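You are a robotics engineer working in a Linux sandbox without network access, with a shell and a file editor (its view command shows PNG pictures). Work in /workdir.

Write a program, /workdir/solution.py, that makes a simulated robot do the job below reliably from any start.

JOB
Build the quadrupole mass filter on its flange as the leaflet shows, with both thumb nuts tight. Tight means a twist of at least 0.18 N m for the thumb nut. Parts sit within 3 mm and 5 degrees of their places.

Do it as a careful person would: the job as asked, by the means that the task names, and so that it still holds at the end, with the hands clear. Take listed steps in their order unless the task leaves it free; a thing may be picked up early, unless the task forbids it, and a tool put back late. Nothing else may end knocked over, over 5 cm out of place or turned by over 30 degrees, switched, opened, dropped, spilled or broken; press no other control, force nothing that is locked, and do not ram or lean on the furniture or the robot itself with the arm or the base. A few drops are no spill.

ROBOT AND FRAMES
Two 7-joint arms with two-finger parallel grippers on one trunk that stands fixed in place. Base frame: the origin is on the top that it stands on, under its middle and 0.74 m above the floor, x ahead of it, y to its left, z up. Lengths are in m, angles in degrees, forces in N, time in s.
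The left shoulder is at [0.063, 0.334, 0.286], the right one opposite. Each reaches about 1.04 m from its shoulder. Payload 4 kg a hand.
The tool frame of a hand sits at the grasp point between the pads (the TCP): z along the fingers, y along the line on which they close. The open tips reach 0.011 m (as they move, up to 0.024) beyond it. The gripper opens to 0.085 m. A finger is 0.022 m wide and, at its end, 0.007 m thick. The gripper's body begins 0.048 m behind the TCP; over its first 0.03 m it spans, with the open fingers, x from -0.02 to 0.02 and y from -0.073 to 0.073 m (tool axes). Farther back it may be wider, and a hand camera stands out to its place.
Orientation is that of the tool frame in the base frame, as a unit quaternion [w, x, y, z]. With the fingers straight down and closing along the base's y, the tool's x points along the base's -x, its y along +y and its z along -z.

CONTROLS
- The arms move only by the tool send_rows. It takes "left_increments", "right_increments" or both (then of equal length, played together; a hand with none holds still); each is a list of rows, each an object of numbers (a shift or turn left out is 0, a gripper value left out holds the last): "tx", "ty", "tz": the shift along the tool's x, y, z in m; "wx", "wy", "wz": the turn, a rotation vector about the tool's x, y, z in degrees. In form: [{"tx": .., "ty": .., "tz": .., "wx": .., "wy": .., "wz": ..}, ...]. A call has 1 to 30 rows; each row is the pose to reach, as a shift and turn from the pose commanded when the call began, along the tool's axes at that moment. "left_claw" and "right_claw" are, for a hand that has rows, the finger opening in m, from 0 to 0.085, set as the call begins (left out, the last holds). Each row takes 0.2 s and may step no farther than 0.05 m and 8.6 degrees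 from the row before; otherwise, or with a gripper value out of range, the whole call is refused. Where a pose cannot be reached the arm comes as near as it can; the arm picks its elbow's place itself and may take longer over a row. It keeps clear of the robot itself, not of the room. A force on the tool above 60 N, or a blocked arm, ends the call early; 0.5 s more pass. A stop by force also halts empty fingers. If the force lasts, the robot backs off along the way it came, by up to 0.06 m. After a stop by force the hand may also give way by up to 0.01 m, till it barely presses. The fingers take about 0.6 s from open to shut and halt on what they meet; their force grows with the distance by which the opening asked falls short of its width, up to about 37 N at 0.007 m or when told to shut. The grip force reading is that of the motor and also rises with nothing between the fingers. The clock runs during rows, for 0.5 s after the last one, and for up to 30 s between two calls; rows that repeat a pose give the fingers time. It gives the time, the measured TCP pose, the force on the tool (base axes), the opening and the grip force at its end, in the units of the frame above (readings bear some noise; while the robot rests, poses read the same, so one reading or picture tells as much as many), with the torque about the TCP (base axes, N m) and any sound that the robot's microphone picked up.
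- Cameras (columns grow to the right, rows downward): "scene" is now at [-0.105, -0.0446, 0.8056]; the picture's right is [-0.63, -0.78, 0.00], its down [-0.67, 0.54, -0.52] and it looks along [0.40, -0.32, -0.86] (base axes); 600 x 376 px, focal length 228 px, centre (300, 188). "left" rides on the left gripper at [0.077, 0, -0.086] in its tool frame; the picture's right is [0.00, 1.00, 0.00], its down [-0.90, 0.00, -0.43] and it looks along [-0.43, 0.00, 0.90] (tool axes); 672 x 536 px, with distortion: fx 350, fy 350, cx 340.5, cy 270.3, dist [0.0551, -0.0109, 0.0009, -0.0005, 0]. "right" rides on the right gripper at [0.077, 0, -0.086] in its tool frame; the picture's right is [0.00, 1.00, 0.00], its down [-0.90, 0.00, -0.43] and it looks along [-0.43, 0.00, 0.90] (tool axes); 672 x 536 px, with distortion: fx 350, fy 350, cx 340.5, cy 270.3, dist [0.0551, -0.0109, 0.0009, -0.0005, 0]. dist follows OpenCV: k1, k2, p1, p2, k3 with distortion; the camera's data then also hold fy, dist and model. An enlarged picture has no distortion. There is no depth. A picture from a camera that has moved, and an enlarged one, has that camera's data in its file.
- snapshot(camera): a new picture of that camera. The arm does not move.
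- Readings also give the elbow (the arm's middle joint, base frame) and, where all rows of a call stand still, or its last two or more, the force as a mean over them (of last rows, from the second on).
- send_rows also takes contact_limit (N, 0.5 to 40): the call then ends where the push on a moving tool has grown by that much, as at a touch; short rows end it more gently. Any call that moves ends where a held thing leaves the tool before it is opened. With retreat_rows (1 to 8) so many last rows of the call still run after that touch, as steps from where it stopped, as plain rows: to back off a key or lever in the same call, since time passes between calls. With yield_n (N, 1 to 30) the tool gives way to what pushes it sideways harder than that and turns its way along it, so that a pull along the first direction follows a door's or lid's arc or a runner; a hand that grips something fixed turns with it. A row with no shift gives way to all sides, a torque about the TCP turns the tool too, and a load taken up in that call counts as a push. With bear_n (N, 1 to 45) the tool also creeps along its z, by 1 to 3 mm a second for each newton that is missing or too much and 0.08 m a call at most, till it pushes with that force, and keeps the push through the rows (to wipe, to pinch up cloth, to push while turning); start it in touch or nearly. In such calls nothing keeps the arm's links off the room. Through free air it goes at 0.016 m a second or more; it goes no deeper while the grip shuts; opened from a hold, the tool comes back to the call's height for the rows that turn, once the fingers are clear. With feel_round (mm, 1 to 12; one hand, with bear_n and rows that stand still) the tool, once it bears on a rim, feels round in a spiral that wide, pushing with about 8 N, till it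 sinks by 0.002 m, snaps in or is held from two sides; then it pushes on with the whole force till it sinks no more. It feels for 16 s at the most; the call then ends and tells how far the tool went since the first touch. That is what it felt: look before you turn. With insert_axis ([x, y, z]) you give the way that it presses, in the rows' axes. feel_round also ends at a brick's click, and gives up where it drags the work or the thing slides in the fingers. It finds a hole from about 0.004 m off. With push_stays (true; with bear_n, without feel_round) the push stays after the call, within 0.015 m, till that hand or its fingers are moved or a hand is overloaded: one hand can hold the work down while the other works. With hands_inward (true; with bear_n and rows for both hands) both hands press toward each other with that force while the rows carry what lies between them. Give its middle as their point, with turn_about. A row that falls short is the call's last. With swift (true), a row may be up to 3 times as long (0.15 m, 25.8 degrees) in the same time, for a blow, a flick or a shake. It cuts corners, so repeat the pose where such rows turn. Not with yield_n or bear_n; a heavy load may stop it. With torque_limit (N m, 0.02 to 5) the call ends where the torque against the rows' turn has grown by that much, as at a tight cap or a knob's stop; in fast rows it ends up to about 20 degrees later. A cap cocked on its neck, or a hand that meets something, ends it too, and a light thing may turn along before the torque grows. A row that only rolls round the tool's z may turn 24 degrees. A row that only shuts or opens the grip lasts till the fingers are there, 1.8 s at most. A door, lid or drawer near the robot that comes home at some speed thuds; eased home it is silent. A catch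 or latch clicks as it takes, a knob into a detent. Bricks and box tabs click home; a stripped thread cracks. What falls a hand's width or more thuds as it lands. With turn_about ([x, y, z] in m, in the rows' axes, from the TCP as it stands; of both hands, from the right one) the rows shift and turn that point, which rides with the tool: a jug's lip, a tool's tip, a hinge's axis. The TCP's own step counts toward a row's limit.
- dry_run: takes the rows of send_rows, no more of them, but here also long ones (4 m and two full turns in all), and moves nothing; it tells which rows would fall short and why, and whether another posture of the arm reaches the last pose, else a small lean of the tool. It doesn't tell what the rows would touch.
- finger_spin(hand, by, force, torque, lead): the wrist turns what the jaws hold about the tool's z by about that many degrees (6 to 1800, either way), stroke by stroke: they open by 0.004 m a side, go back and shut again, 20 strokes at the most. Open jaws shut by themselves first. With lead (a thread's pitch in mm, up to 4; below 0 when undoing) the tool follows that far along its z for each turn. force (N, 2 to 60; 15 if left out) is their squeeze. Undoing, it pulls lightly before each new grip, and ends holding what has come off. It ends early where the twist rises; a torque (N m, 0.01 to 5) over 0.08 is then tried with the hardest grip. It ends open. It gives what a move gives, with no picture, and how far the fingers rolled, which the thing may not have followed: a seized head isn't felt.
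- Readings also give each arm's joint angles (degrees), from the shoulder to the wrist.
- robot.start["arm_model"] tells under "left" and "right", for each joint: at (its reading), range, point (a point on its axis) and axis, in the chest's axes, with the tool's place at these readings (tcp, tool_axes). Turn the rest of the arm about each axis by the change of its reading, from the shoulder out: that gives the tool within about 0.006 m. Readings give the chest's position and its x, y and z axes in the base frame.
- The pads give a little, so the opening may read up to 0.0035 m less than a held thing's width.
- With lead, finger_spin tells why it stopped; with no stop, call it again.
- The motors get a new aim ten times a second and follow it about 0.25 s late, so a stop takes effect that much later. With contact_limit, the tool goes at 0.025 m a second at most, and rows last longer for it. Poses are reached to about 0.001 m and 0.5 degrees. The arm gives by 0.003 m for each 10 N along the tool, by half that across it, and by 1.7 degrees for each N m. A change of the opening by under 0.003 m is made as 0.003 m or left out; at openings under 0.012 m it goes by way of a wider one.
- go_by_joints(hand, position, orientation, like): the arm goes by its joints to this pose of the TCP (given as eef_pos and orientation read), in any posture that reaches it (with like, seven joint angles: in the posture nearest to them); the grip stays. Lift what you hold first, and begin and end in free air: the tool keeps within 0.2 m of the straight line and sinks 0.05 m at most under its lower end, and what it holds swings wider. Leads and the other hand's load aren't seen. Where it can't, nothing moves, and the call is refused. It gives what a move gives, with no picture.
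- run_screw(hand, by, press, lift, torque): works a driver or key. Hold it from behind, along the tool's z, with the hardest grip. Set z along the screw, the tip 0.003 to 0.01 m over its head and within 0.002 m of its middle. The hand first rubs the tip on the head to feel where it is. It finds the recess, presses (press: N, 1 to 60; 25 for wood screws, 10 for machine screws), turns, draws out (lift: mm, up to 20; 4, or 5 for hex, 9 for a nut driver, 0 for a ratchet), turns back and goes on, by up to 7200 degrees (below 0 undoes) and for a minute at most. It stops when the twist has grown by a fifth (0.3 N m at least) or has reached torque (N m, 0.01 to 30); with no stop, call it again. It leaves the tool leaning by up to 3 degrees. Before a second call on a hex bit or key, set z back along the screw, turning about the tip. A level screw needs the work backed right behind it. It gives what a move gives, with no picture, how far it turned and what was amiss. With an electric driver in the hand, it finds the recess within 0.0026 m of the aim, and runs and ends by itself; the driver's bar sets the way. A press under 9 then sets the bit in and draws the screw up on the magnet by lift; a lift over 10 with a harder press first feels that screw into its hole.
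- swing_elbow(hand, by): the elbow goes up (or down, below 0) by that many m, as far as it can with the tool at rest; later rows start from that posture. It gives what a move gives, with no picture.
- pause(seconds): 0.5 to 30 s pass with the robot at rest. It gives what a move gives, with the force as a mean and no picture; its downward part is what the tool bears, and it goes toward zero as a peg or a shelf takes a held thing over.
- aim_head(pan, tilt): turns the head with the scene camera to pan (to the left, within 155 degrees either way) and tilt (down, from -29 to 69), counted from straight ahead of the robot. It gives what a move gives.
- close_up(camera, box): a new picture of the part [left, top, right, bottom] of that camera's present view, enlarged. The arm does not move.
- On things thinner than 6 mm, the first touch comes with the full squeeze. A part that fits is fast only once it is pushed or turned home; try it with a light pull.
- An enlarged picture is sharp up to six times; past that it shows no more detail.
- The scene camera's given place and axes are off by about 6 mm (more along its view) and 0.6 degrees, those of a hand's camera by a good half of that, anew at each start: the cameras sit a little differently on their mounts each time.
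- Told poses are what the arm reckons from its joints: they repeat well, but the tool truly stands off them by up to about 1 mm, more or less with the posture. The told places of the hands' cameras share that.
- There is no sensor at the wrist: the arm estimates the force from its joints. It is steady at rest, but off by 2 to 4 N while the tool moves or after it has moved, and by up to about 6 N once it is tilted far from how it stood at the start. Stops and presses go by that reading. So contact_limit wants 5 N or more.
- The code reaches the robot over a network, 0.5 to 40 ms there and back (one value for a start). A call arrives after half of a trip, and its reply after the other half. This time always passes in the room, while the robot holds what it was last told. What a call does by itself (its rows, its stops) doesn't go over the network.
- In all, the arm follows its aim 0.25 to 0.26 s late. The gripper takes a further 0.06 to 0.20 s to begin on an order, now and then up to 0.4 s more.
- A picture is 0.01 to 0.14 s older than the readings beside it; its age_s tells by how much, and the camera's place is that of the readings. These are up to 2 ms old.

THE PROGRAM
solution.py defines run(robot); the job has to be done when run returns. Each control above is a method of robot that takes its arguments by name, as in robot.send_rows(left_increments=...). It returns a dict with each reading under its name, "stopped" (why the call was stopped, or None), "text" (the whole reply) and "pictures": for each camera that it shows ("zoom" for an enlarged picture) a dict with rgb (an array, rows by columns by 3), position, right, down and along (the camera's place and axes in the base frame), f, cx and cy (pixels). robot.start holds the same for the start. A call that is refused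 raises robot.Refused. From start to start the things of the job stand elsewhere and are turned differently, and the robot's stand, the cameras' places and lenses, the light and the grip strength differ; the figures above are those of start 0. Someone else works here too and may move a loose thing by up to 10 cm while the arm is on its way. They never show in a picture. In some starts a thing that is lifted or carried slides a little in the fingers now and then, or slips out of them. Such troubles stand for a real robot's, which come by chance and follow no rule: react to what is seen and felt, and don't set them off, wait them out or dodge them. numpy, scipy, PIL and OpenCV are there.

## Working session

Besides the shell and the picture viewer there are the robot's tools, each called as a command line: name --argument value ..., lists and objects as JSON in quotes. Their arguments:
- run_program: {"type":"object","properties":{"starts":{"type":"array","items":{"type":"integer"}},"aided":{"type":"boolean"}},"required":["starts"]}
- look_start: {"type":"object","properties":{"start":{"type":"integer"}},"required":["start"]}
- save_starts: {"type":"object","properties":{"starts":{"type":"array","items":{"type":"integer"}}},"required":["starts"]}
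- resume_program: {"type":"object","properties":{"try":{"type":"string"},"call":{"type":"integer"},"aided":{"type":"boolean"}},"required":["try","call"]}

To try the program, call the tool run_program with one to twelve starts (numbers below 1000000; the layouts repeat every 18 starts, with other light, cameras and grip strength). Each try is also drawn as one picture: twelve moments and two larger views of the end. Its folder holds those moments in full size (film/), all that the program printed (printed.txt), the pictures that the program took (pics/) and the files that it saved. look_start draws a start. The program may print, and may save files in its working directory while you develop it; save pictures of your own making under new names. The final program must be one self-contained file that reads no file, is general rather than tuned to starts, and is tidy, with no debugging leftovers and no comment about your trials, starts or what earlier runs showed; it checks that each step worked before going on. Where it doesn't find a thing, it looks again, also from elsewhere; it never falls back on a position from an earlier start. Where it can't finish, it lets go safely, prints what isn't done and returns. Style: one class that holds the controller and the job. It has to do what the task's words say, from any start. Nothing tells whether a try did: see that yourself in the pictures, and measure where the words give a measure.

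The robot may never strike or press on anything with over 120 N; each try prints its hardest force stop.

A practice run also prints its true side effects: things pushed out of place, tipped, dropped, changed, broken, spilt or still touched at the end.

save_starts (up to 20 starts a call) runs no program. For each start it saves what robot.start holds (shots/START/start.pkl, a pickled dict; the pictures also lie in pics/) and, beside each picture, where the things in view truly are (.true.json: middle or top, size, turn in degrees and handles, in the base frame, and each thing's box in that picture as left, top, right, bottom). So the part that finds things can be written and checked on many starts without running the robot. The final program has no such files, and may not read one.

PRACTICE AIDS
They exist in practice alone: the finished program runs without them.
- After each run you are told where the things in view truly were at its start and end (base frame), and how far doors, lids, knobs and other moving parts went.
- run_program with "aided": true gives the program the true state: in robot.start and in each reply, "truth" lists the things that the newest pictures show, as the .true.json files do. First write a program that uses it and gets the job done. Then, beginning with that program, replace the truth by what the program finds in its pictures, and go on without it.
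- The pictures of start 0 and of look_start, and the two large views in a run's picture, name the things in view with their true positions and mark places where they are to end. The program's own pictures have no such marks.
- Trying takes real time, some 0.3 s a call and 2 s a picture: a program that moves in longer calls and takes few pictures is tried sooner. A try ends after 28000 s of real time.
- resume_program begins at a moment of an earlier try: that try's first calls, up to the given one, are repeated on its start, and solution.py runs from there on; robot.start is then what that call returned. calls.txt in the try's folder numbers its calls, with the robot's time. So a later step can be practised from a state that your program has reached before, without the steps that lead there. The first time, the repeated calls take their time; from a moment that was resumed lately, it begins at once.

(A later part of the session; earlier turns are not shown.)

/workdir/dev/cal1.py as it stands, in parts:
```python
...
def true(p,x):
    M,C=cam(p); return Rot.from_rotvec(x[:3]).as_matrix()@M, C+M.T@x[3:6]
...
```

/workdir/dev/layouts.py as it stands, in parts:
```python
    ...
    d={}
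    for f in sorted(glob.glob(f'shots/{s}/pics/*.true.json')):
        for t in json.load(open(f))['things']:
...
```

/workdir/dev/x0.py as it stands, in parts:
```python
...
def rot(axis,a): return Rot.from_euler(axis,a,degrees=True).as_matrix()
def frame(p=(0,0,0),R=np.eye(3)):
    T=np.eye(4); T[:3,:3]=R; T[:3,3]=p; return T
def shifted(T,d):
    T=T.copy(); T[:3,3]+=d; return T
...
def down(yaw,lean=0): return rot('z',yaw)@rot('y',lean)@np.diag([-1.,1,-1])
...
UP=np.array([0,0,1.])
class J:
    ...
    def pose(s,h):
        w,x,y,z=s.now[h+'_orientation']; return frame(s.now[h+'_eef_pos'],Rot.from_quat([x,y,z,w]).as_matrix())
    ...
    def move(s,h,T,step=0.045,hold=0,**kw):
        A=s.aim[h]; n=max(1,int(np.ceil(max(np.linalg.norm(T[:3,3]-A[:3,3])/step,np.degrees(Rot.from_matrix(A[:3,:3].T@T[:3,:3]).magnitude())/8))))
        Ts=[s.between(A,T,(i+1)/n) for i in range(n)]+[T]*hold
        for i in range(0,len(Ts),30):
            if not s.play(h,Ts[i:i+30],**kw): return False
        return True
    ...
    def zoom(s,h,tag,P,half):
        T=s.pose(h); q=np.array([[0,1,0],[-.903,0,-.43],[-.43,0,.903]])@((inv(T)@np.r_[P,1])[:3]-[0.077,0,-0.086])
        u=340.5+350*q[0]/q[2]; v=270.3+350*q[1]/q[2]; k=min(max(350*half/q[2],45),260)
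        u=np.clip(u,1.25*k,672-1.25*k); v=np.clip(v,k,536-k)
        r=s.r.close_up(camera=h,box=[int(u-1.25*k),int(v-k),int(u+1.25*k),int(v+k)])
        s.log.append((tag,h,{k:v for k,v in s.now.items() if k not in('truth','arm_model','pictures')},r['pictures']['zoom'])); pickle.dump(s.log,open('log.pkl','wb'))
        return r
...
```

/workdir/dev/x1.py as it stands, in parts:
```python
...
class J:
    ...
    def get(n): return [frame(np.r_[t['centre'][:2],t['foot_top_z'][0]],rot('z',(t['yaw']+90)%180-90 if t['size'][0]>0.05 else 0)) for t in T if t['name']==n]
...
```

View /workdir/view/a.png

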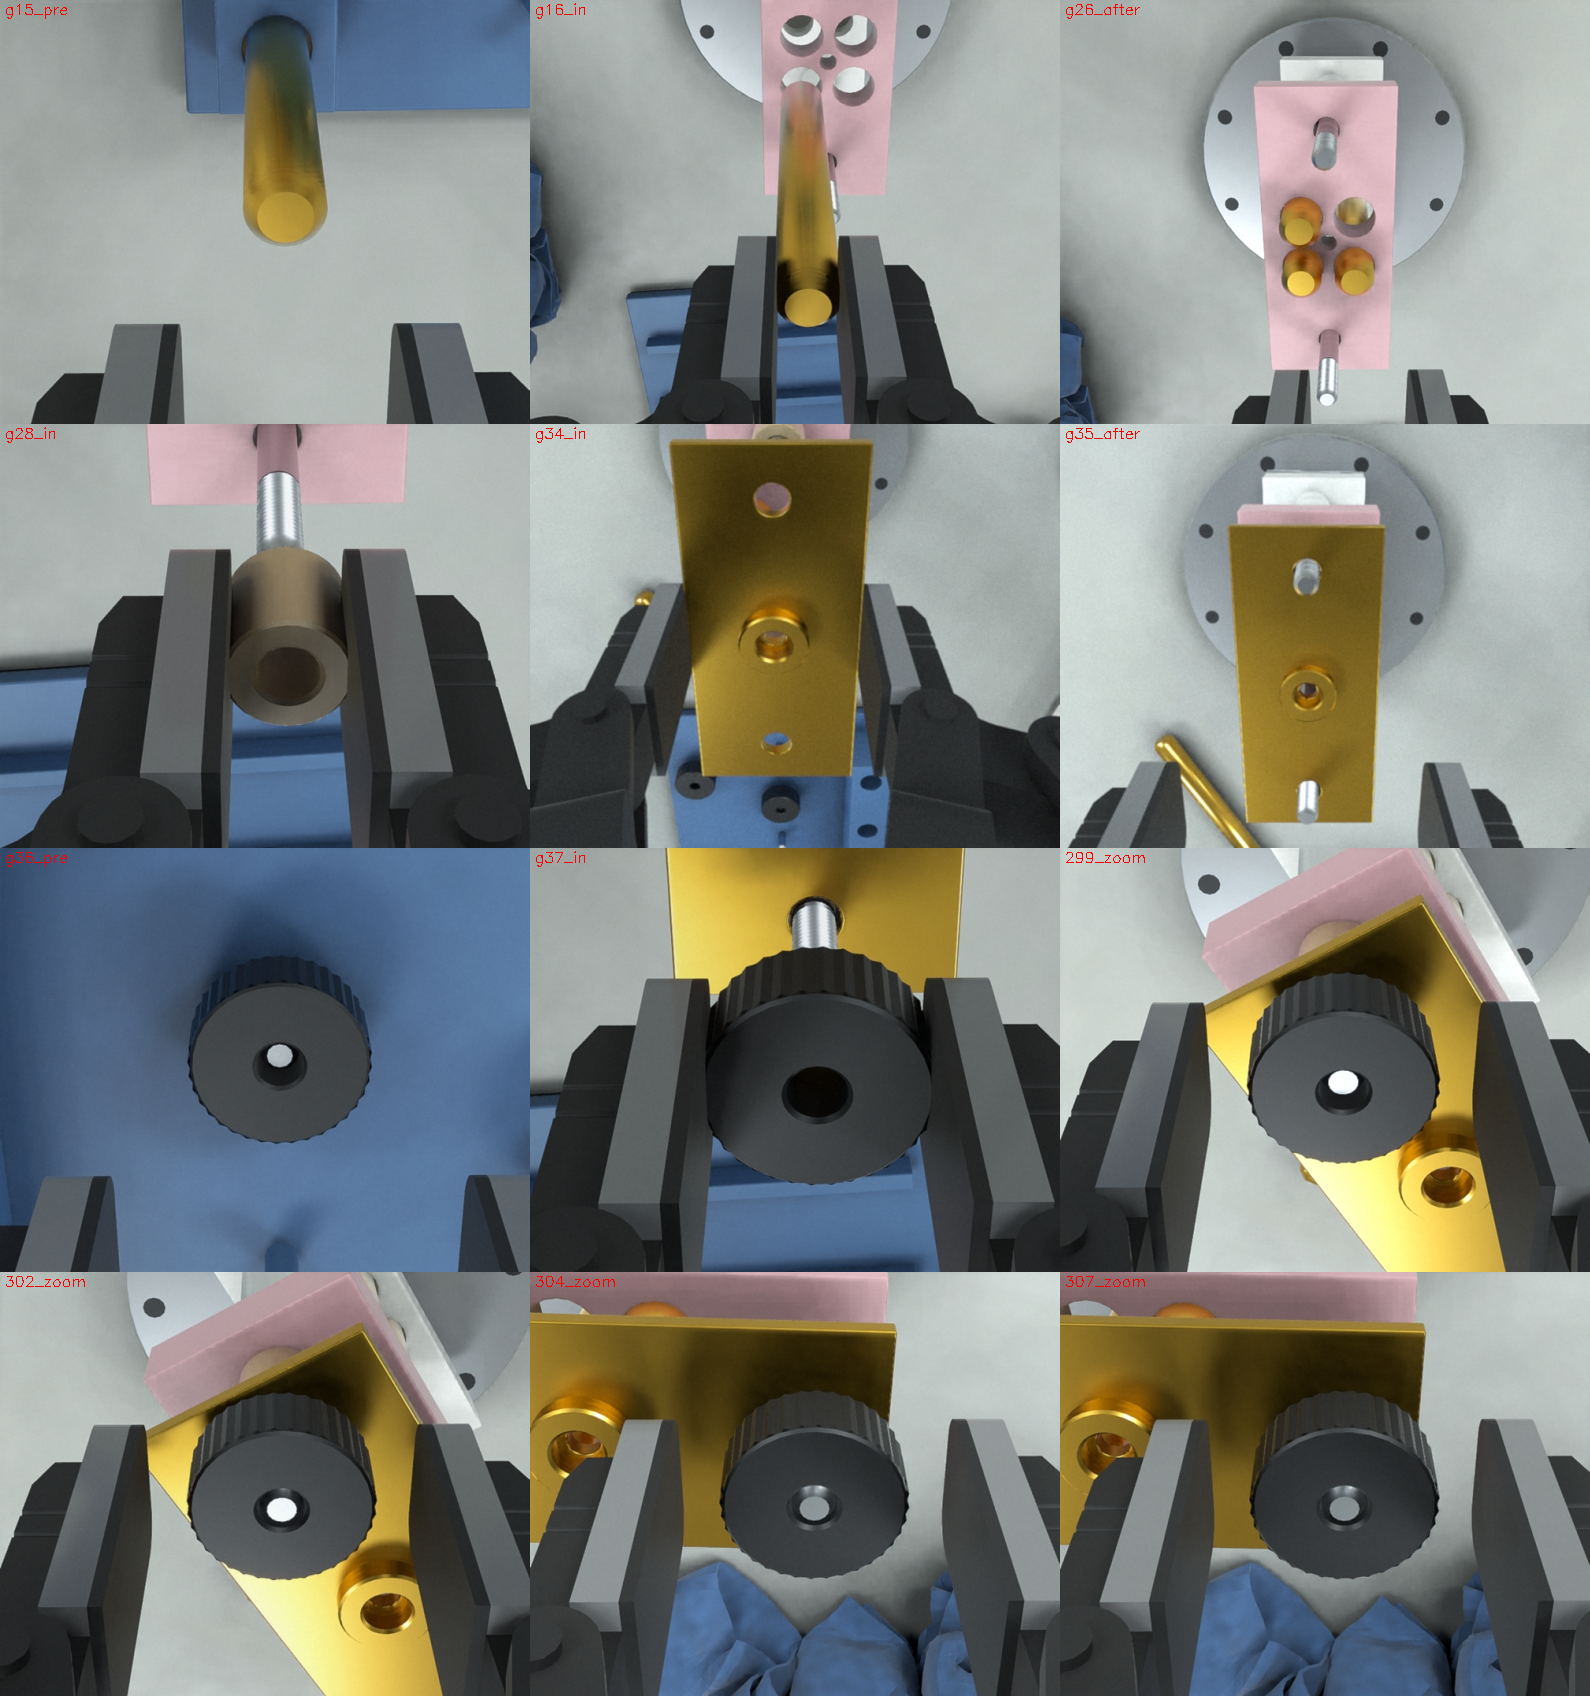

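```bash
cd /workdir; python3 - <<'E'
import json,glob
S={}
for f in glob.glob('/workdir/shots/*/pics/*.true.json'):
    for t in json.load(open(f))['things']: S.setdefault(t['name'],set()).add(tuple(t.get('size',())))
print({k:v for k,v in S.items() if 'board' in k or 'flange' in k or 'shirt' in k}, list(S))
import pickle
for s in range(18):
    d=pickle.load(open(f'/workdir/shots/{s}/start.pkl','rb')); print(s,d['head pan, tilt'],[round(x,2) for x in d['left_eef_pos']+d['right_eef_pos']],[int(x) for x in d['left_joint angles']],[int(x) for x in d['right_joint angles']],[(t['centre'][:2],t['yaw']) for t in json.load(open(f'/workdir/shots/{s}/pics/000_scene.true.json'))['things'] if 'leaflet' in t['name']])
print(list(d), {k:v for k,v in d['pictures']['left'].items() if k!='rgb'})
E
```

```text
{'blue lab t-shirt': {()}, 'quadrupole flange': {(0.12, 0.12, 0.153)}, 'pole board': {(0.184, 0.152, 0.038)}} ['entrance lens', 'white pole collar', 'pink pole collar', 'exit lens', 'pole rod', 'long sleeve', 'short spacer', 'thumb nut', 'blue lab t-shirt', 'quadrupole flange', 'quadrupole leaflet', 'pole board']
0 [-39.0, 59.0] [0.54, -0.04, 0.29, 0.45, -0.44, 0.26] [33, 44, -11, 44, 7, 91, 138] [15, 18, 43, 97, -13, 69, -149] [([0.637, 0.151], -13.0)]
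1 [-20.5, 57.2] [0.54, 0.02, 0.3, 0.47, -0.43, 0.27] [25, 40, -19, 51, 12, 90, 140] [20, 21, 48, 94, -16, 72, -148] [([0.803, 0.1], 20.0)]
2 [-16.8, 60.8] [0.54, -0.08, 0.3, 0.41, -0.47, 0.28] [41, 49, 4, 31, -3, 99, 140] [21, 15, 55, 99, -13, 72, -142] [([0.656, 0.02], -1.0)]
3 [-17.2, 61.4] [0.38, 0.01, 0.26, 0.49, -0.57, 0.26] [44, 21, -1, 88, 0, 70, 134] [-10, 28, 31, 80, -15, 75, -137] [([0.74, 0.044], 6.0)]
4 [4.8, 63.4] [0.54, 0.01, 0.3, 0.43, -0.44, 0.32] [26, 40, -17, 50, 10, 90, 140] [27, 14, 56, 92, -11, 79, -149] [([0.678, 0.034], 1.0)]
5 [-21.3, 61.7] [0.38, 0.01, 0.35, 0.51, -0.52, 0.25] [44, 19, -1, 74, 0, 86, 134] [0, 29, 36, 84, -17, 73, -141] []
6 [-38.9, 65.3] [0.54, 0.06, 0.3, 0.42, -0.42, 0.35] [17, 36, -25, 59, 14, 87, 141] [40, 15, 71, 91, -14, 84, -147] [([0.763, 0.096], 9.0)]
7 [-25.6, 61.5] [0.38, -0.02, 0.35, 0.48, -0.5, 0.31] [34, 24, -22, 70, 8, 87, 124] [7, 23, 45, 82, -16, 81, -142] []
8 [-21.8, 61.3] [0.38, 0.0, 0.26, 0.46, -0.51, 0.28] [51, 22, 8, 87, -3, 70, 137] [3, 22, 40, 88, -14, 75, -141] []
9 [-24.4, 61.5] [0.54, 0.02, 0.32, 0.46, -0.6, 0.3] [25, 39, -18, 47, 11, 93, 141] [-16, 26, 28, 76, -12, 80, -135] [([0.748, 0.06], 0.0)]
10 [-17.1, 60.9] [0.54, -0.02, 0.33, 0.45, -0.6, 0.26] [33, 43, -9, 37, 6, 99, 141] [-21, 25, 21, 83, -9, 72, -136] [([0.731, 0.042], 10.0)]
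11 [-33.3, 53.6] [0.54, 0.07, 0.34, 0.43, -0.46, 0.3] [18, 35, -22, 54, 12, 92, 143] [27, 17, 62, 95, -16, 76, -142] [([0.821, 0.062], -12.0)]
12 [-33.7, 60.7] [0.54, 0.04, 0.3, 0.47, -0.6, 0.28] [20, 38, -23, 56, 14, 87, 140] [-15, 28, 29, 77, -13, 77, -134] [([0.688, 0.069], 13.0)]
13 [-16.8, 61.0] [0.38, -0.01, 0.27, 0.37, -0.39, 0.32] [33, 24, -19, 84, 8, 73, 126] [104, -43, 66, 103, 39, 95, 139] []
14 [-35.0, 63.9] [0.54, -0.0, 0.3, 0.5, -0.52, 0.29] [25, 42, -22, 48, 14, 91, 137] [4, 27, 43, 81, -18, 79, -140] [([0.638, 0.095], -5.0)]
15 [-28.6, 55.3] [0.54, -0.08, 0.3, 0.4, -0.52, 0.31] [41, 49, 4, 31, -3, 99, 140] [-1, 12, 33, 92, -7, 76, -143] [([0.73, 0.024], -1.0)]
16 [-24.7, 62.1] [0.54, 0.03, 0.35, 0.5, -0.51, 0.28] [25, 39, -18, 44, 11, 97, 142] [3, 26, 41, 83, -18, 76, -141] [([0.665, 0.054], -15.0)]
17 [-23.0, 60.8] [0.37, -0.05, 0.24, 0.46, -0.46, 0.27] [47, 27, -3, 81, 1, 70, 128] [14, 20, 44, 95, -14, 70, -146] [([0.65, 0.094], 2.0)]
['stopped', 'text', 'time', 'left_eef_pos', 'left_orientation', 'left_ft_force', 'left_wrist_torque', 'left_gripper_width', 'left_gripper_force', 'left_joint angles', 'left_elbow', 'right_eef_pos', 'right_orientation', 'right_ft_force', 'right_wrist_torque', 'right_gripper_width', 'right_gripper_force', 'right_joint angles', 'right_elbow', 'chest position', 'chest axes', 'head pan, tilt', 'pictures', 'arm_model'] {'position': array([ 0.2966, -0.0483,  0.3301]), 'right': array([-1.4e-03,  1.0e+00,  6.0e-04]), 'down': array([0.9037, 0.001 , 0.4283]), 'along': array([ 0.4283,  0.0012, -0.9037]), 'f': 350.0, 'cx': 340.5, 'cy': 270.3, 'fy': 350.0, 'dist': array([ 0.0551, -0.0109,  0.0009, -0.0005,  0.    ]), 'model': 'radial', 'age_s': 0.089}
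```

```bash
cd /workdir; df -h . | tail -1; free -g | head -2; cat > dev/t.py <<'E'
def run(robot):
    s=J(robot); T=robot.start['truth']; L,R='left','right'
    sh={L:np.array([0.06,0.33]),R:np.array([0.06,-0.33])}
    def keep(tag,h,r): s.log.append((tag,h,dict({k:v for k,v in s.now.items() if k not in('truth','arm_model','pictures')},truth=r['truth']),r['pictures']['zoom']))
    def zoom(h,tag,P,half):
        r=s.zoom(h,tag,P,half); s.log[-1][2]['truth']=r['truth']
    def view(h,P,dist,tilt,roll):
        d=sh[h]-P[:2]; a=np.degrees(np.arctan2(d[1],d[0]))%360
        Rm=rot('z',a)@rot('y',tilt)@down(roll,10); ax=rot('z',a)@rot('y',tilt)@UP
        s.move(h,frame(P+ax*dist-Rm@[0.077,0,-0.086],Rm),hold=1); s.sh(h,'view')
    s.move(L,shifted(s.aim[L],UP*(0.36-s.aim[L][2,3]))); parkL=frame([0.3,0.2,0.36],down(40)); s.move(L,parkL)
    parkR=frame([0.42,-0.55,0.3],down(130))
    if s.now['right_joint angles'][1]<0:
        q=Rot.from_matrix(parkR[:3,:3]).as_quat(); s.now=robot.go_by_joints(hand=R,position=parkR[:3,3].tolist(),orientation=[q[3],*q[:3]],like=[-10,20,30,90,-10,75,0]); s.aim[R]=s.pose(R)
    s.move(R,parkR); print(s.now['left_joint angles'],s.now['right_joint angles'])
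    c=robot.start['pictures']['scene']; M=np.array([c['right'],c['down'],c['along']]); tr={}
    for x in(0.08,0.42,0.76):
        for y in(-0.34,0.0):
            q=(np.array([[x+i*.18,y+j*.18,0] for i in(-1,1) for j in(-1,1)])-c['position'])@M.T; uv=q[:,:2]/q[:,2:]*c['f']+[c['cx'],c['cy']]
            lo=np.maximum(uv.min(0),0); hi=np.minimum(uv.max(0),[600,376])
            r=robot.close_up(camera='scene',box=[int(v) for v in(*lo,*hi)]); keep('scene','scene',r); print(lo,hi,r['pictures']['zoom']['rgb'].shape,r['pictures']['zoom']['f'])
            for t in r['truth']: tr[(t['name'],tuple(t['centre']))]=t
    get=lambda n:[np.array(k[1]) for k in tr if k[0]==n]
    F=np.r_[get('quadrupole flange')[0][:2],0.016]
    def calib(h):
        for tilt,roll in((10,-100),(25,0),(10,100),(-15,0)):
            view(h,F,0.29,tilt,roll); zoom(h,'F',F+UP*0.02,0.075)
    calib(R); B=np.r_[np.mean(get('long sleeve'),0)[:2],0.02]
    view(R,B,0.34,12,0); zoom(R,'B',B,0.125); view(R,B,0.30,15,-90); zoom(R,'B',B,0.125); s.move(R,parkR)
    calib(L); B=np.r_[(get('entrance lens')[0]+get('exit lens')[0])[:2]/2+[0.06,0],0.02]
    view(L,B,0.34,5,0); zoom(L,'LB',B,0.125)
    for n in('white pole collar','pink pole collar'):
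        P=get(n)[0]; view(L,P,0.2,-5,0); zoom(L,n[:4],P,0.055)
    pickle.dump(s.log,open('log.pkl','wb'))
E
sed -i "s/; pickle.dump(s.log,open('log.pkl','wb'))//" dev/x0.py; cat dev/x0.py dev/t.py > solution.py
```

```text
/dev/vda        252G  1.9G   80G   3% /
               total        used        free      shared  buff/cache   available
Mem:               3           0           3           0           0           3
```

run_program --starts '[1,13]' --aided true

```text
start 1: the program crashed; ended at 7 s after 9 calls; force stops 0; side effects: none; picture: runs/016_start1/film.png
truly, at the start (base frame, m): entrance lens middle [0.155, -0.205, 0.018], turned -14.0 degrees; white pole collar middle [0.239, -0.246, 0.024], turned 13.0 degrees; pink pole collar middle [0.29, -0.161, 0.022], turned -14.0 degrees; exit lens middle [0.174, -0.132, 0.02], turned -14.0 degrees; pole rod middle [0.672, -0.136, 0.058], turned 1.0 degrees; pole rod middle [0.716, -0.136, 0.058], turned 1.0 degrees; pole rod middle [0.76, -0.135, 0.058], turned 1.0 degrees; pole rod middle [0.804, -0.135, 0.058], turned 1.0 degrees; long sleeve middle [0.672, -0.192, 0.04], turned 1.0 degrees; long sleeve middle [0.804, -0.191, 0.04], turned 1.0 degrees; short spacer middle [0.815, -0.235, 0.016], turned -69.0 degrees; thumb nut middle [0.698, -0.244, 0.016], turned 1.0 degrees; thumb nut middle [0.78, -0.243, 0.016], turned 1.0 degrees; blue lab t-shirt middle [0.367, 0.042, 0.044], its own corners (two of the hem, then the upper outer ends) [[0.376, -0.052, 0.004], [0.348, 0.052, 0.002], [0.496, -0.038, 0.012], [0.308, -0.027, 0.001]], the middle of its top edge [0.4, 0.153, 0.004], 12% lying open; quadrupole leaflet middle [0.803, 0.1, 0.133], turned 20.0 degrees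; quadrupole flange middle [0.48, -0.19, 0.077], turned 0.0 degrees
truly, at the end (base frame, m): entrance lens middle [0.155, -0.205, 0.018], turned -14.0 degrees; white pole collar middle [0.239, -0.246, 0.024], turned 13.0 degrees; pink pole collar middle [0.29, -0.161, 0.022], turned -14.0 degrees; exit lens middle [0.174, -0.132, 0.02], turned -14.0 degrees; pole rod middle [0.672, -0.136, 0.058], turned 1.0 degrees; pole rod middle [0.716, -0.136, 0.058], turned 1.0 degrees; pole rod middle [0.76, -0.135, 0.058], turned 1.0 degrees; pole rod middle [0.804, -0.135, 0.058], turned 1.0 degrees; long sleeve middle [0.672, -0.192, 0.04], turned 1.0 degrees; short spacer middle [0.769, -0.2, 0.016], turned -140.0 degrees; long sleeve middle [0.804, -0.191, 0.04], turned 1.0 degrees; short spacer middle [0.815, -0.235, 0.016], turned -69.0 degrees; thumb nut middle [0.698, -0.244, 0.016], turned 1.0 degrees; thumb nut middle [0.78, -0.243, 0.016], turned 1.0 degrees; blue lab t-shirt middle [0.367, 0.042, 0.044], its own corners (two of the hem, then the upper outer ends) [[0.376, -0.052, 0.004], [0.348, 0.052, 0.002], [0.496, -0.038, 0.012], [0.308, -0.027, 0.001]], the middle of its top edge [0.4, 0.153, 0.004], 12% lying open
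[11.5, -5.2, -14.8, 101.5, -1.4, 83.5, 114.0] [-13.3, 16.8, 24.8, 89.1, -7.1, 75.7, -10.8]
[300.9397578  192.50106109] [472.56802424 352.33003856] (376, 600, 3) 668.7
[190.29756341 224.91335036] [359.63871883 376.        ] (376, 600, 3) 703.9
[268.72423665 124.00134407] [404.97159947 232.55532533] (376, 600, 3) 990.7
[175.24676638 146.97032854] [309.29885702 271.29955074] (376, 600, 3) 855.9
[245.5598795  73.7345544] [358.31899333 152.31209216] (376, 600, 3) 1354.3
[164.65864649  90.85856231] [275.51360019 178.97426216] (376, 600, 3) 1215.8
Traceback (most recent call last):
  File "solution.py", line 96, in run
    F=np.r_[get('quadrupole flange')[0][:2],0.016]
            ~~~~~~~~~~~~~~~~~~~~~~~~^^^
IndexError: list index out of range

start 13: the program crashed; ended at 12 s after 10 calls; force stops 0; side effects: none; picture: runs/016_start13/film.png
truly, at the start (base frame, m): entrance lens middle [0.049, -0.235, 0.018], turned 0.0 degrees; white pole collar middle [0.177, -0.256, 0.022], turned 54.0 degrees; pink pole collar middle [0.169, -0.159, 0.022], turned 0.0 degrees; exit lens middle [0.049, -0.159, 0.02], turned 0.0 degrees; pole rod middle [0.581, -0.128, 0.058], turned 3.0 degrees; pole rod middle [0.625, -0.126, 0.058], turned 3.0 degrees; pole rod middle [0.669, -0.123, 0.058], turned 3.0 degrees; pole rod middle [0.713, -0.12, 0.058], turned 3.0 degrees; long sleeve middle [0.584, -0.184, 0.04], turned 3.0 degrees; short spacer middle [0.659, -0.184, 0.016], turned 70.0 degrees; long sleeve middle [0.716, -0.176, 0.04], turned 3.0 degrees; short spacer middle [0.656, -0.227, 0.016], turned 45.0 degrees; thumb nut middle [0.613, -0.234, 0.016], turned 3.0 degrees; thumb nut middle [0.694, -0.23, 0.016], turned 3.0 degrees; blue lab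 t-shirt middle [0.267, 0.042, 0.044], its own corners (two of the hem, then the upper outer ends) [[0.276, -0.052, 0.004], [0.248, 0.052, 0.002], [0.396, -0.038, 0.012], [0.208, -0.027, 0.001]], the middle of its top edge [0.3, 0.153, 0.004], 12% lying open; quadrupole flange middle [0.38, -0.19, 0.077], turned 0.0 degrees
truly, at the end (base frame, m): entrance lens middle [0.049, -0.235, 0.018], turned 0.0 degrees; white pole collar middle [0.177, -0.256, 0.022], turned 54.0 degrees; pink pole collar middle [0.169, -0.159, 0.022], turned 0.0 degrees; exit lens middle [0.049, -0.159, 0.02], turned 0.0 degrees; pole rod middle [0.581, -0.128, 0.058], turned 3.0 degrees; pole rod middle [0.625, -0.126, 0.058], turned 3.0 degrees; pole rod middle [0.669, -0.123, 0.058], turned 3.0 degrees; pole rod middle [0.713, -0.12, 0.058], turned 3.0 degrees; long sleeve middle [0.584, -0.184, 0.04], turned 3.0 degrees; short spacer middle [0.659, -0.184, 0.016], turned 70.0 degrees; long sleeve middle [0.716, -0.176, 0.04], turned 3.0 degrees; short spacer middle [0.656, -0.227, 0.016], turned 45.0 degrees; thumb nut middle [0.613, -0.234, 0.016], turned 3.0 degrees; thumb nut middle [0.694, -0.23, 0.016], turned 3.0 degrees; blue lab t-shirt middle [0.267, 0.042, 0.044], its own corners (two of the hem, then the upper outer ends) [[0.276, -0.052, 0.004], [0.248, 0.052, 0.002], [0.396, -0.038, 0.012], [0.208, -0.027, 0.001]], the middle of its top edge [0.3, 0.153, 0.004], 12% lying open
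[16.9, -5.2, -10.1, 101.5, -0.9, 83.6, 113.2] [-2.7, 18.3, 40.0, 89.7, -12.4, 76.5, -5.5]
[308.20971041 179.46047625] [443.19494033 302.10747515] (376, 600, 3) 701.9
[219.6175965  201.19893439] [349.21068554 339.54590262] (376, 600, 3) 625.6
[285.36654582 120.94785657] [394.56141803 207.08808155] (376, 600, 3) 992.3
[209.68891151 136.75704208] [314.77181665 231.97217988] (376, 600, 3) 908.7
[268.51282754  77.16009201] [360.04781693 140.99840639] (376, 600, 3) 1370.3
[202.47079498  89.17247866] [290.78997723 158.72821798] (376, 600, 3) 1251.2
Traceback (most recent call last):
  File "solution.py", line 96, in run
    F=np.r_[get('quadrupole flange')[0][:2],0.016]
            ~~~~~~~~~~~~~~~~~~~~~~~~^^^
IndexError: list index out of range
```

```bash
cd /workdir; python3 - <<'E'
import json,glob,pickle
tab={}
for s in range(18):
    d=pickle.load(open(f'shots/{s}/start.pkl','rb')); tr={}
    for f in glob.glob(f'shots/{s}/pics/*.true.json'):
        for t in json.load(open(f))['things']:
            if 'size' in t: tr[(t['name'],tuple(t['centre']))]=1
    if not any('flange' in k[0] for k in tr): tr[('quadrupole flange',(0.48 if s in(1,6,11) else 0.38,-0.19,0.077))]=1
    tab[tuple(d['right_eef_pos'])]=list(tr)
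open('dev/tab.py','w').write('TAB='+repr(tab)+'\n')
E
sed -i "s/    get=lambda n:\[np.array(k\[1\]) for k in tr if k\[0\]==n\]/    tr=TAB[min(TAB,key=lambda k:np.linalg.norm(np.array(k)-robot.start['right_eef_pos']))]; get=lambda n:[np.array(k[1]) for k in tr if k[0]==n]/; s/; print(lo,hi,r.*$//; s/; s.sh(h,'view')//" dev/t.py; cat dev/x0.py dev/tab.py dev/t.py > solution.py
```

```text
(no output)
```

run_program --starts '[1,13,6,11,10,17,14,7]'

```text
start 1: the program crashed; ended at 0 s after 0 calls; force stops 0; side effects: none; picture: runs/017_start1/film.png
truly, at the start (base frame, m): entrance lens middle [0.155, -0.205, 0.018], turned -14.0 degrees; white pole collar middle [0.239, -0.246, 0.024], turned 13.0 degrees; pink pole collar middle [0.29, -0.161, 0.022], turned -14.0 degrees; exit lens middle [0.174, -0.132, 0.02], turned -14.0 degrees; pole rod middle [0.672, -0.136, 0.058], turned 1.0 degrees; pole rod middle [0.716, -0.136, 0.058], turned 1.0 degrees; pole rod middle [0.76, -0.135, 0.058], turned 1.0 degrees; pole rod middle [0.804, -0.135, 0.058], turned 1.0 degrees; long sleeve middle [0.672, -0.192, 0.04], turned 1.0 degrees; long sleeve middle [0.804, -0.191, 0.04], turned 1.0 degrees; short spacer middle [0.815, -0.235, 0.016], turned -69.0 degrees; thumb nut middle [0.698, -0.244, 0.016], turned 1.0 degrees; thumb nut middle [0.78, -0.243, 0.016], turned 1.0 degrees; blue lab t-shirt middle [0.367, 0.042, 0.044], its own corners (two of the hem, then the upper outer ends) [[0.376, -0.052, 0.004], [0.348, 0.052, 0.002], [0.496, -0.038, 0.012], [0.308, -0.027, 0.001]], the middle of its top edge [0.4, 0.153, 0.004], 12% lying open; quadrupole leaflet middle [0.803, 0.1, 0.133], turned 20.0 degrees; quadrupole flange middle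 [0.48, -0.19, 0.077], turned 0.0 degrees
truly, at the end (base frame, m): entrance lens middle [0.155, -0.205, 0.018], turned -14.0 degrees; white pole collar middle [0.239, -0.246, 0.024], turned 13.0 degrees; pink pole collar middle [0.29, -0.161, 0.022], turned -14.0 degrees; exit lens middle [0.174, -0.132, 0.02], turned -14.0 degrees; pole rod middle [0.672, -0.136, 0.058], turned 1.0 degrees; pole rod middle [0.716, -0.136, 0.058], turned 1.0 degrees; pole rod middle [0.76, -0.135, 0.058], turned 1.0 degrees; pole rod middle [0.804, -0.135, 0.058], turned 1.0 degrees; long sleeve middle [0.672, -0.192, 0.04], turned 1.0 degrees; long sleeve middle [0.804, -0.191, 0.04], turned 1.0 degrees; short spacer middle [0.815, -0.235, 0.016], turned -69.0 degrees; thumb nut middle [0.698, -0.244, 0.016], turned 1.0 degrees; thumb nut middle [0.78, -0.243, 0.016], turned 1.0 degrees; blue lab t-shirt middle [0.367, 0.042, 0.044], its own corners (two of the hem, then the upper outer ends) [[0.376, -0.052, 0.004], [0.348, 0.052, 0.002], [0.496, -0.038, 0.012], [0.308, -0.027, 0.001]], the middle of its top edge [0.4, 0.153, 0.004], 12% lying open; quadrupole leaflet middle [0.803, 0.1, 0.133], turned 20.0 degrees; quadrupole flange middle [0.48, -0.19, 0.077], turned 0.0 degrees
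Traceback (most recent call last):
  File "solution.py", line 75, in run
    s=J(robot); T=robot.start['truth']; L,R='left','right'
                  ~~~~~~~~~~~^^^^^^^^^
KeyError: 'truth'

start 13: the program crashed; ended at 0 s after 0 calls; force stops 0; side effects: none; picture: runs/017_start13/film.png
truly, at the start (base frame, m): entrance lens middle [0.049, -0.235, 0.018], turned 0.0 degrees; white pole collar middle [0.177, -0.256, 0.022], turned 54.0 degrees; pink pole collar middle [0.169, -0.159, 0.022], turned 0.0 degrees; exit lens middle [0.049, -0.159, 0.02], turned 0.0 degrees; pole rod middle [0.581, -0.128, 0.058], turned 3.0 degrees; pole rod middle [0.625, -0.126, 0.058], turned 3.0 degrees; pole rod middle [0.669, -0.123, 0.058], turned 3.0 degrees; pole rod middle [0.713, -0.12, 0.058], turned 3.0 degrees; long sleeve middle [0.584, -0.184, 0.04], turned 3.0 degrees; short spacer middle [0.659, -0.184, 0.016], turned 70.0 degrees; long sleeve middle [0.716, -0.176, 0.04], turned 3.0 degrees; short spacer middle [0.656, -0.227, 0.016], turned 45.0 degrees; thumb nut middle [0.613, -0.234, 0.016], turned 3.0 degrees; thumb nut middle [0.694, -0.23, 0.016], turned 3.0 degrees; blue lab t-shirt middle [0.267, 0.042, 0.044], its own corners (two of the hem, then the upper outer ends) [[0.276, -0.052, 0.004], [0.248, 0.052, 0.002], [0.396, -0.038, 0.012], [0.208, -0.027, 0.001]], the middle of its top edge [0.3, 0.153, 0.004], 12% lying open; quadrupole flange middle [0.38, -0.19, 0.077], turned 0.0 degrees
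truly, at the end (base frame, m): entrance lens middle [0.049, -0.235, 0.018], turned 0.0 degrees; white pole collar middle [0.177, -0.256, 0.022], turned 54.0 degrees; pink pole collar middle [0.169, -0.159, 0.022], turned 0.0 degrees; exit lens middle [0.049, -0.159, 0.02], turned 0.0 degrees; pole rod middle [0.581, -0.128, 0.058], turned 3.0 degrees; pole rod middle [0.625, -0.126, 0.058], turned 3.0 degrees; pole rod middle [0.669, -0.123, 0.058], turned 3.0 degrees; pole rod middle [0.713, -0.12, 0.058], turned 3.0 degrees; long sleeve middle [0.584, -0.184, 0.04], turned 3.0 degrees; short spacer middle [0.659, -0.184, 0.016], turned 70.0 degrees; long sleeve middle [0.716, -0.176, 0.04], turned 3.0 degrees; short spacer middle [0.656, -0.227, 0.016], turned 45.0 degrees; thumb nut middle [0.613, -0.234, 0.016], turned 3.0 degrees; thumb nut middle [0.694, -0.23, 0.016], turned 3.0 degrees; blue lab t-shirt middle [0.267, 0.042, 0.044], its own corners (two of the hem, then the upper outer ends) [[0.276, -0.052, 0.004], [0.248, 0.052, 0.002], [0.396, -0.038, 0.012], [0.208, -0.027, 0.001]], the middle of its top edge [0.3, 0.153, 0.004], 12% lying open; quadrupole flange middle [0.38, -0.19, 0.077], turned 0.0 degrees
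Traceback (most recent call last):
  File "solution.py", line 75, in run
    s=J(robot); T=robot.start['truth']; L,R='left','right'
                  ~~~~~~~~~~~^^^^^^^^^
KeyError: 'truth'

start 6: the program crashed; ended at 0 s after 0 calls; force stops 0; side effects: none; picture: runs/017_start6/film.png
truly, at the start (base frame, m): entrance lens middle [0.157, -0.245, 0.018], turned 4.0 degrees; white pole collar middle [0.277, -0.237, 0.024], turned 4.0 degrees; pink pole collar middle [0.249, -0.147, 0.022], turned -107.0 degrees; exit lens middle [0.152, -0.169, 0.02], turned 4.0 degrees; pole rod middle [0.677, -0.197, 0.058], turned 35.0 degrees; pole rod middle [0.713, -0.172, 0.058], turned 35.0 degrees; pole rod middle [0.749, -0.147, 0.058], turned 35.0 degrees; pole rod middle [0.785, -0.121, 0.058], turned 35.0 degrees; long sleeve middle [0.709, -0.243, 0.04], turned 35.0 degrees; short spacer middle [0.717, -0.203, 0.016], turned 32.0 degrees; long sleeve middle [0.817, -0.167, 0.04], turned 35.0 degrees; short spacer middle [0.754, -0.178, 0.016], turned -81.0 degrees; thumb nut middle [0.76, -0.253, 0.016], turned -143.0 degrees; thumb nut middle [0.793, -0.211, 0.016], turned 119.0 degrees; blue lab t-shirt middle [0.367, 0.042, 0.044], its own corners (two of the hem, then the upper outer ends) [[0.376, -0.052, 0.004], [0.348, 0.052, 0.002], [0.496, -0.038, 0.012], [0.308, -0.027, 0.001]], the middle of its top edge [0.4, 0.153, 0.004], 12% lying open; quadrupole leaflet middle [0.763, 0.096, 0.133], turned 9.0 degrees
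truly, at the end (base frame, m): entrance lens middle [0.157, -0.245, 0.018], turned 4.0 degrees; white pole collar middle [0.277, -0.237, 0.024], turned 4.0 degrees; pink pole collar middle [0.249, -0.147, 0.022], turned -107.0 degrees; exit lens middle [0.152, -0.169, 0.02], turned 4.0 degrees; pole rod middle [0.677, -0.197, 0.058], turned 35.0 degrees; pole rod middle [0.713, -0.172, 0.058], turned 35.0 degrees; pole rod middle [0.749, -0.147, 0.058], turned 35.0 degrees; pole rod middle [0.785, -0.121, 0.058], turned 35.0 degrees; long sleeve middle [0.709, -0.243, 0.04], turned 35.0 degrees; short spacer middle [0.717, -0.203, 0.016], turned 32.0 degrees; long sleeve middle [0.817, -0.167, 0.04], turned 35.0 degrees; short spacer middle [0.754, -0.178, 0.016], turned -81.0 degrees; thumb nut middle [0.76, -0.253, 0.016], turned -143.0 degrees; thumb nut middle [0.793, -0.211, 0.016], turned 119.0 degrees; blue lab t-shirt middle [0.367, 0.042, 0.044], its own corners (two of the hem, then the upper outer ends) [[0.376, -0.052, 0.004], [0.348, 0.052, 0.002], [0.496, -0.038, 0.012], [0.308, -0.027, 0.001]], the middle of its top edge [0.4, 0.153, 0.004], 12% lying open; quadrupole leaflet middle [0.763, 0.096, 0.133], turned 9.0 degrees
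Traceback (most recent call last):
  File "solution.py", line 75, in run
    s=J(robot); T=robot.start['truth']; L,R='left','right'
                  ~~~~~~~~~~~^^^^^^^^^
KeyError: 'truth'

start 11: the program crashed; ended at 0 s after 0 calls; force stops 0; side effects: none; picture: runs/017_start11/film.png
truly, at the start (base frame, m): entrance lens middle [0.149, -0.206, 0.018], turned -10.0 degrees; white pole collar middle [0.236, -0.25, 0.022], turned -52.0 degrees; pink pole collar middle [0.28, -0.152, 0.022], turned -10.0 degrees; exit lens middle [0.162, -0.131, 0.02], turned -10.0 degrees; pole rod middle [0.694, -0.122, 0.058], turned -10.0 degrees; pole rod middle [0.737, -0.13, 0.058], turned -10.0 degrees; long sleeve middle [0.684, -0.178, 0.04], turned -10.0 degrees; short spacer middle [0.727, -0.185, 0.016], turned -10.0 degrees; long sleeve middle [0.814, -0.201, 0.04], turned -10.0 degrees; short spacer middle [0.77, -0.193, 0.016], turned -10.0 degrees; thumb nut middle [0.688, -0.242, 0.016], turned -55.0 degrees; thumb nut middle [0.757, -0.257, 0.016], turned -122.0 degrees; blue lab t-shirt middle [0.367, 0.042, 0.044], its own corners (two of the hem, then the upper outer ends) [[0.376, -0.052, 0.004], [0.348, 0.052, 0.002], [0.496, -0.039, 0.012], [0.308, -0.027, 0.001]], the middle of its top edge [0.4, 0.152, 0.004], 12% lying open; quadrupole leaflet middle [0.821, 0.062, 0.133], turned -12.0 degrees; quadrupole flange middle [0.48, -0.19, 0.077], turned 0.0 degrees
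truly, at the end (base frame, m): entrance lens middle [0.149, -0.206, 0.018], turned -10.0 degrees; white pole collar middle [0.236, -0.25, 0.022], turned -52.0 degrees; pink pole collar middle [0.28, -0.152, 0.022], turned -10.0 degrees; exit lens middle [0.162, -0.131, 0.02], turned -10.0 degrees; pole rod middle [0.694, -0.122, 0.058], turned -10.0 degrees; pole rod middle [0.737, -0.13, 0.058], turned -10.0 degrees; long sleeve middle [0.684, -0.178, 0.04], turned -10.0 degrees; short spacer middle [0.727, -0.185, 0.016], turned -10.0 degrees; long sleeve middle [0.814, -0.201, 0.04], turned -10.0 degrees; short spacer middle [0.77, -0.193, 0.016], turned -10.0 degrees; thumb nut middle [0.688, -0.242, 0.016], turned -55.0 degrees; thumb nut middle [0.757, -0.257, 0.016], turned -122.0 degrees; blue lab t-shirt middle [0.367, 0.042, 0.044], its own corners (two of the hem, then the upper outer ends) [[0.376, -0.052, 0.004], [0.348, 0.052, 0.002], [0.496, -0.039, 0.012], [0.308, -0.027, 0.001]], the middle of its top edge [0.4, 0.152, 0.004], 12% lying open; quadrupole leaflet middle [0.821, 0.062, 0.133], turned -12.0 degrees; quadrupole flange middle [0.48, -0.19, 0.077], turned 0.0 degrees
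Traceback (most recent call last):
  File "solution.py", line 75, in run
    s=J(robot); T=robot.start['truth']; L,R='left','right'
                  ~~~~~~~~~~~^^^^^^^^^
KeyError: 'truth'

start 10: the program crashed; ended at 0 s after 0 calls; force stops 0; side effects: none; picture: runs/017_start10/film.png
truly, at the start (base frame, m): entrance lens middle [0.046, -0.227, 0.018], turned -4.0 degrees; white pole collar middle [0.165, -0.235, 0.024], turned -4.0 degrees; pink pole collar middle [0.188, -0.131, 0.02], turned -132.0 degrees; exit lens middle [0.051, -0.152, 0.02], turned -4.0 degrees; pole rod middle [0.583, -0.13, 0.058], turned -5.0 degrees; pole rod middle [0.627, -0.133, 0.058], turned -5.0 degrees; pole rod middle [0.671, -0.137, 0.058], turned -5.0 degrees; pole rod middle [0.715, -0.14, 0.058], turned -5.0 degrees; long sleeve middle [0.579, -0.186, 0.04], turned -5.0 degrees; short spacer middle [0.677, -0.189, 0.016], turned -18.0 degrees; long sleeve middle [0.71, -0.196, 0.04], turned -5.0 degrees; short spacer middle [0.642, -0.257, 0.016], turned 10.0 degrees; thumb nut middle [0.574, -0.232, 0.016], turned 75.0 degrees; thumb nut middle [0.713, -0.238, 0.016], turned -103.0 degrees; quadrupole leaflet middle [0.731, 0.042, 0.133], turned 10.0 degrees; pole board middle [0.644, -0.191, 0.019], turned -5.0 degrees
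truly, at the end (base frame, m): entrance lens middle [0.046, -0.227, 0.018], turned -4.0 degrees; white pole collar middle [0.165, -0.235, 0.024], turned -4.0 degrees; pink pole collar middle [0.188, -0.131, 0.02], turned -132.0 degrees; exit lens middle [0.051, -0.152, 0.02], turned -4.0 degrees; pole rod middle [0.583, -0.13, 0.058], turned -5.0 degrees; pole rod middle [0.627, -0.133, 0.058], turned -5.0 degrees; pole rod middle [0.671, -0.137, 0.058], turned -5.0 degrees; pole rod middle [0.715, -0.14, 0.058], turned -5.0 degrees; long sleeve middle [0.579, -0.186, 0.04], turned -5.0 degrees; short spacer middle [0.677, -0.189, 0.016], turned -18.0 degrees; long sleeve middle [0.71, -0.196, 0.04], turned -5.0 degrees; short spacer middle [0.642, -0.257, 0.016], turned 10.0 degrees; thumb nut middle [0.574, -0.232, 0.016], turned 75.0 degrees; thumb nut middle [0.713, -0.238, 0.016], turned -103.0 degrees; quadrupole leaflet middle [0.731, 0.042, 0.133], turned 10.0 degrees; pole board middle [0.644, -0.191, 0.019], turned -5.0 degrees
Traceback (most recent call last):
  File "solution.py", line 75, in run
    s=J(robot); T=robot.start['truth']; L,R='left','right'
                  ~~~~~~~~~~~^^^^^^^^^
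KeyError: 'truth'

start 17: the program crashed; ended at 0 s after 0 calls; force stops 0; side effects: none; picture: runs/017_start17/film.png
truly, at the start (base frame, m): entrance lens middle [0.05, -0.228, 0.018], turned 0.0 degrees; white pole collar middle [0.191, -0.261, 0.022], turned 37.0 degrees; pink pole collar middle [0.17, -0.152, 0.022], turned 0.0 degrees; exit lens middle [0.05, -0.152, 0.02], turned 0.0 degrees; pole rod middle [0.581, -0.143, 0.058], turned -9.0 degrees; pole rod middle [0.625, -0.15, 0.058], turned -9.0 degrees; pole rod middle [0.668, -0.157, 0.058], turned -9.0 degrees; pole rod middle [0.711, -0.165, 0.058], turned -9.0 degrees; long sleeve middle [0.572, -0.199, 0.04], turned -9.0 degrees; long sleeve middle [0.702, -0.22, 0.04], turned -9.0 degrees; short spacer middle [0.659, -0.213, 0.016], turned -9.0 degrees; thumb nut middle [0.589, -0.254, 0.016], turned -9.0 degrees; thumb nut middle [0.652, -0.244, 0.016], turned 79.0 degrees; blue lab t-shirt middle [0.267, 0.042, 0.044], its own corners (two of the hem, then the upper outer ends) [[0.276, -0.052, 0.004], [0.248, 0.052, 0.002], [0.396, -0.038, 0.012], [0.208, -0.027, 0.001]], the middle of its top edge [0.3, 0.153, 0.004], 12% lying open; quadrupole flange middle [0.38, -0.19, 0.077], turned 0.0 degrees; quadrupole leaflet middle [0.65, 0.094, 0.133], turned 2.0 degrees
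truly, at the end (base frame, m): entrance lens middle [0.05, -0.228, 0.018], turned 0.0 degrees; white pole collar middle [0.191, -0.261, 0.022], turned 37.0 degrees; pink pole collar middle [0.17, -0.152, 0.022], turned 0.0 degrees; exit lens middle [0.05, -0.152, 0.02], turned 0.0 degrees; pole rod middle [0.581, -0.143, 0.058], turned -9.0 degrees; pole rod middle [0.625, -0.15, 0.058], turned -9.0 degrees; pole rod middle [0.668, -0.157, 0.058], turned -9.0 degrees; pole rod middle [0.711, -0.165, 0.058], turned -9.0 degrees; long sleeve middle [0.572, -0.199, 0.04], turned -9.0 degrees; long sleeve middle [0.702, -0.22, 0.04], turned -9.0 degrees; short spacer middle [0.659, -0.213, 0.016], turned -9.0 degrees; thumb nut middle [0.589, -0.254, 0.016], turned -9.0 degrees; thumb nut middle [0.652, -0.244, 0.016], turned 79.0 degrees; blue lab t-shirt middle [0.267, 0.042, 0.044], its own corners (two of the hem, then the upper outer ends) [[0.276, -0.052, 0.004], [0.248, 0.052, 0.002], [0.396, -0.038, 0.012], [0.208, -0.027, 0.001]], the middle of its top edge [0.3, 0.153, 0.004], 12% lying open; quadrupole flange middle [0.38, -0.19, 0.077], turned 0.0 degrees; quadrupole leaflet middle [0.65, 0.094, 0.133], turned 2.0 degrees
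Traceback (most recent call last):
  File "solution.py", line 75, in run
    s=J(robot); T=robot.start['truth']; L,R='left','right'
                  ~~~~~~~~~~~^^^^^^^^^
KeyError: 'truth'

start 14: the program crashed; ended at 0 s after 0 calls; force stops 0; side effects: none; picture: runs/017_start14/film.png
truly, at the start (base frame, m): entrance lens middle [0.053, -0.21, 0.018], turned -7.0 degrees; white pole collar middle [0.189, -0.239, 0.024], turned 42.0 degrees; pink pole collar middle [0.161, -0.123, 0.021], turned -86.0 degrees; exit lens middle [0.063, -0.135, 0.02], turned -7.0 degrees; pole rod middle [0.58, -0.127, 0.058], turned -2.0 degrees; pole rod middle [0.624, -0.128, 0.058], turned -2.0 degrees; pole rod middle [0.668, -0.13, 0.058], turned -2.0 degrees; pole rod middle [0.712, -0.131, 0.058], turned -2.0 degrees; long sleeve middle [0.578, -0.183, 0.04], turned -2.0 degrees; short spacer middle [0.621, -0.165, 0.016], turned 44.0 degrees; long sleeve middle [0.71, -0.187, 0.04], turned -2.0 degrees; short spacer middle [0.591, -0.156, 0.016], turned -78.0 degrees; thumb nut middle [0.622, -0.223, 0.016], turned -61.0 degrees; thumb nut middle [0.695, -0.257, 0.016], turned 42.0 degrees; quadrupole leaflet middle [0.638, 0.095, 0.133], turned -5.0 degrees; pole board middle [0.644, -0.185, 0.019], turned -2.0 degrees
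truly, at the end (base frame, m): entrance lens middle [0.053, -0.21, 0.018], turned -7.0 degrees; white pole collar middle [0.189, -0.239, 0.024], turned 42.0 degrees; pink pole collar middle [0.161, -0.123, 0.021], turned -86.0 degrees; exit lens middle [0.063, -0.135, 0.02], turned -7.0 degrees; pole rod middle [0.58, -0.127, 0.058], turned -2.0 degrees; pole rod middle [0.624, -0.128, 0.058], turned -2.0 degrees; pole rod middle [0.668, -0.13, 0.058], turned -2.0 degrees; pole rod middle [0.712, -0.131, 0.058], turned -2.0 degrees; long sleeve middle [0.578, -0.183, 0.04], turned -2.0 degrees; short spacer middle [0.621, -0.165, 0.016], turned 44.0 degrees; long sleeve middle [0.71, -0.187, 0.04], turned -2.0 degrees; short spacer middle [0.591, -0.156, 0.016], turned -78.0 degrees; thumb nut middle [0.622, -0.223, 0.016], turned -61.0 degrees; thumb nut middle [0.695, -0.257, 0.016], turned 42.0 degrees; quadrupole leaflet middle [0.638, 0.095, 0.133], turned -5.0 degrees; pole board middle [0.644, -0.185, 0.019], turned -2.0 degrees
Traceback (most recent call last):
  File "solution.py", line 75, in run
    s=J(robot); T=robot.start['truth']; L,R='left','right'
                  ~~~~~~~~~~~^^^^^^^^^
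KeyError: 'truth'

start 7: the program crashed; ended at 0 s after 0 calls; force stops 0; side effects: none; picture: runs/017_start7/film.png
truly, at the start (base frame, m): entrance lens middle [0.053, -0.231, 0.018], turned 9.0 degrees; white pole collar middle [0.185, -0.221, 0.022], turned 91.0 degrees; pink pole collar middle [0.159, -0.137, 0.022], turned 9.0 degrees; exit lens middle [0.041, -0.156, 0.02], turned 9.0 degrees; pole rod middle [0.585, -0.155, 0.058], turned 10.0 degrees; pole rod middle [0.628, -0.148, 0.058], turned 10.0 degrees; pole rod middle [0.672, -0.14, 0.058], turned 10.0 degrees; pole rod middle [0.715, -0.132, 0.058], turned 10.0 degrees; long sleeve middle [0.595, -0.21, 0.04], turned 10.0 degrees; short spacer middle [0.638, -0.203, 0.016], turned 10.0 degrees; long sleeve middle [0.725, -0.187, 0.04], turned 10.0 degrees; short spacer middle [0.691, -0.21, 0.016], turned 9.0 degrees; thumb nut middle [0.607, -0.254, 0.016], turned -45.0 degrees; thumb nut middle [0.691, -0.248, 0.016], turned -141.0 degrees; blue lab t-shirt middle [0.267, 0.042, 0.044], its own corners (two of the hem, then the upper outer ends) [[0.276, -0.052, 0.004], [0.248, 0.052, 0.002], [0.396, -0.039, 0.012], [0.208, -0.027, 0.001]], the middle of its top edge [0.3, 0.152, 0.004], 12% lying open; quadrupole flange middle [0.38, -0.19, 0.077], turned 0.0 degrees
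truly, at the end (base frame, m): entrance lens middle [0.053, -0.231, 0.018], turned 9.0 degrees; white pole collar middle [0.185, -0.221, 0.022], turned 91.0 degrees; pink pole collar middle [0.159, -0.137, 0.022], turned 9.0 degrees; exit lens middle [0.041, -0.156, 0.02], turned 9.0 degrees; pole rod middle [0.585, -0.155, 0.058], turned 10.0 degrees; pole rod middle [0.628, -0.148, 0.058], turned 10.0 degrees; pole rod middle [0.672, -0.14, 0.058], turned 10.0 degrees; pole rod middle [0.715, -0.132, 0.058], turned 10.0 degrees; long sleeve middle [0.595, -0.21, 0.04], turned 10.0 degrees; short spacer middle [0.638, -0.203, 0.016], turned 10.0 degrees; long sleeve middle [0.725, -0.187, 0.04], turned 10.0 degrees; short spacer middle [0.691, -0.21, 0.016], turned 9.0 degrees; thumb nut middle [0.607, -0.254, 0.016], turned -45.0 degrees; thumb nut middle [0.691, -0.248, 0.016], turned -141.0 degrees; blue lab t-shirt middle [0.267, 0.042, 0.044], its own corners (two of the hem, then the upper outer ends) [[0.276, -0.052, 0.004], [0.248, 0.052, 0.002], [0.396, -0.039, 0.012], [0.208, -0.027, 0.001]], the middle of its top edge [0.3, 0.152, 0.004], 12% lying open; quadrupole flange middle [0.38, -0.19, 0.077], turned 0.0 degrees
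Traceback (most recent call last):
  File "solution.py", line 75, in run
    s=J(robot); T=robot.start['truth']; L,R='left','right'
                  ~~~~~~~~~~~^^^^^^^^^
KeyError: 'truth'
```

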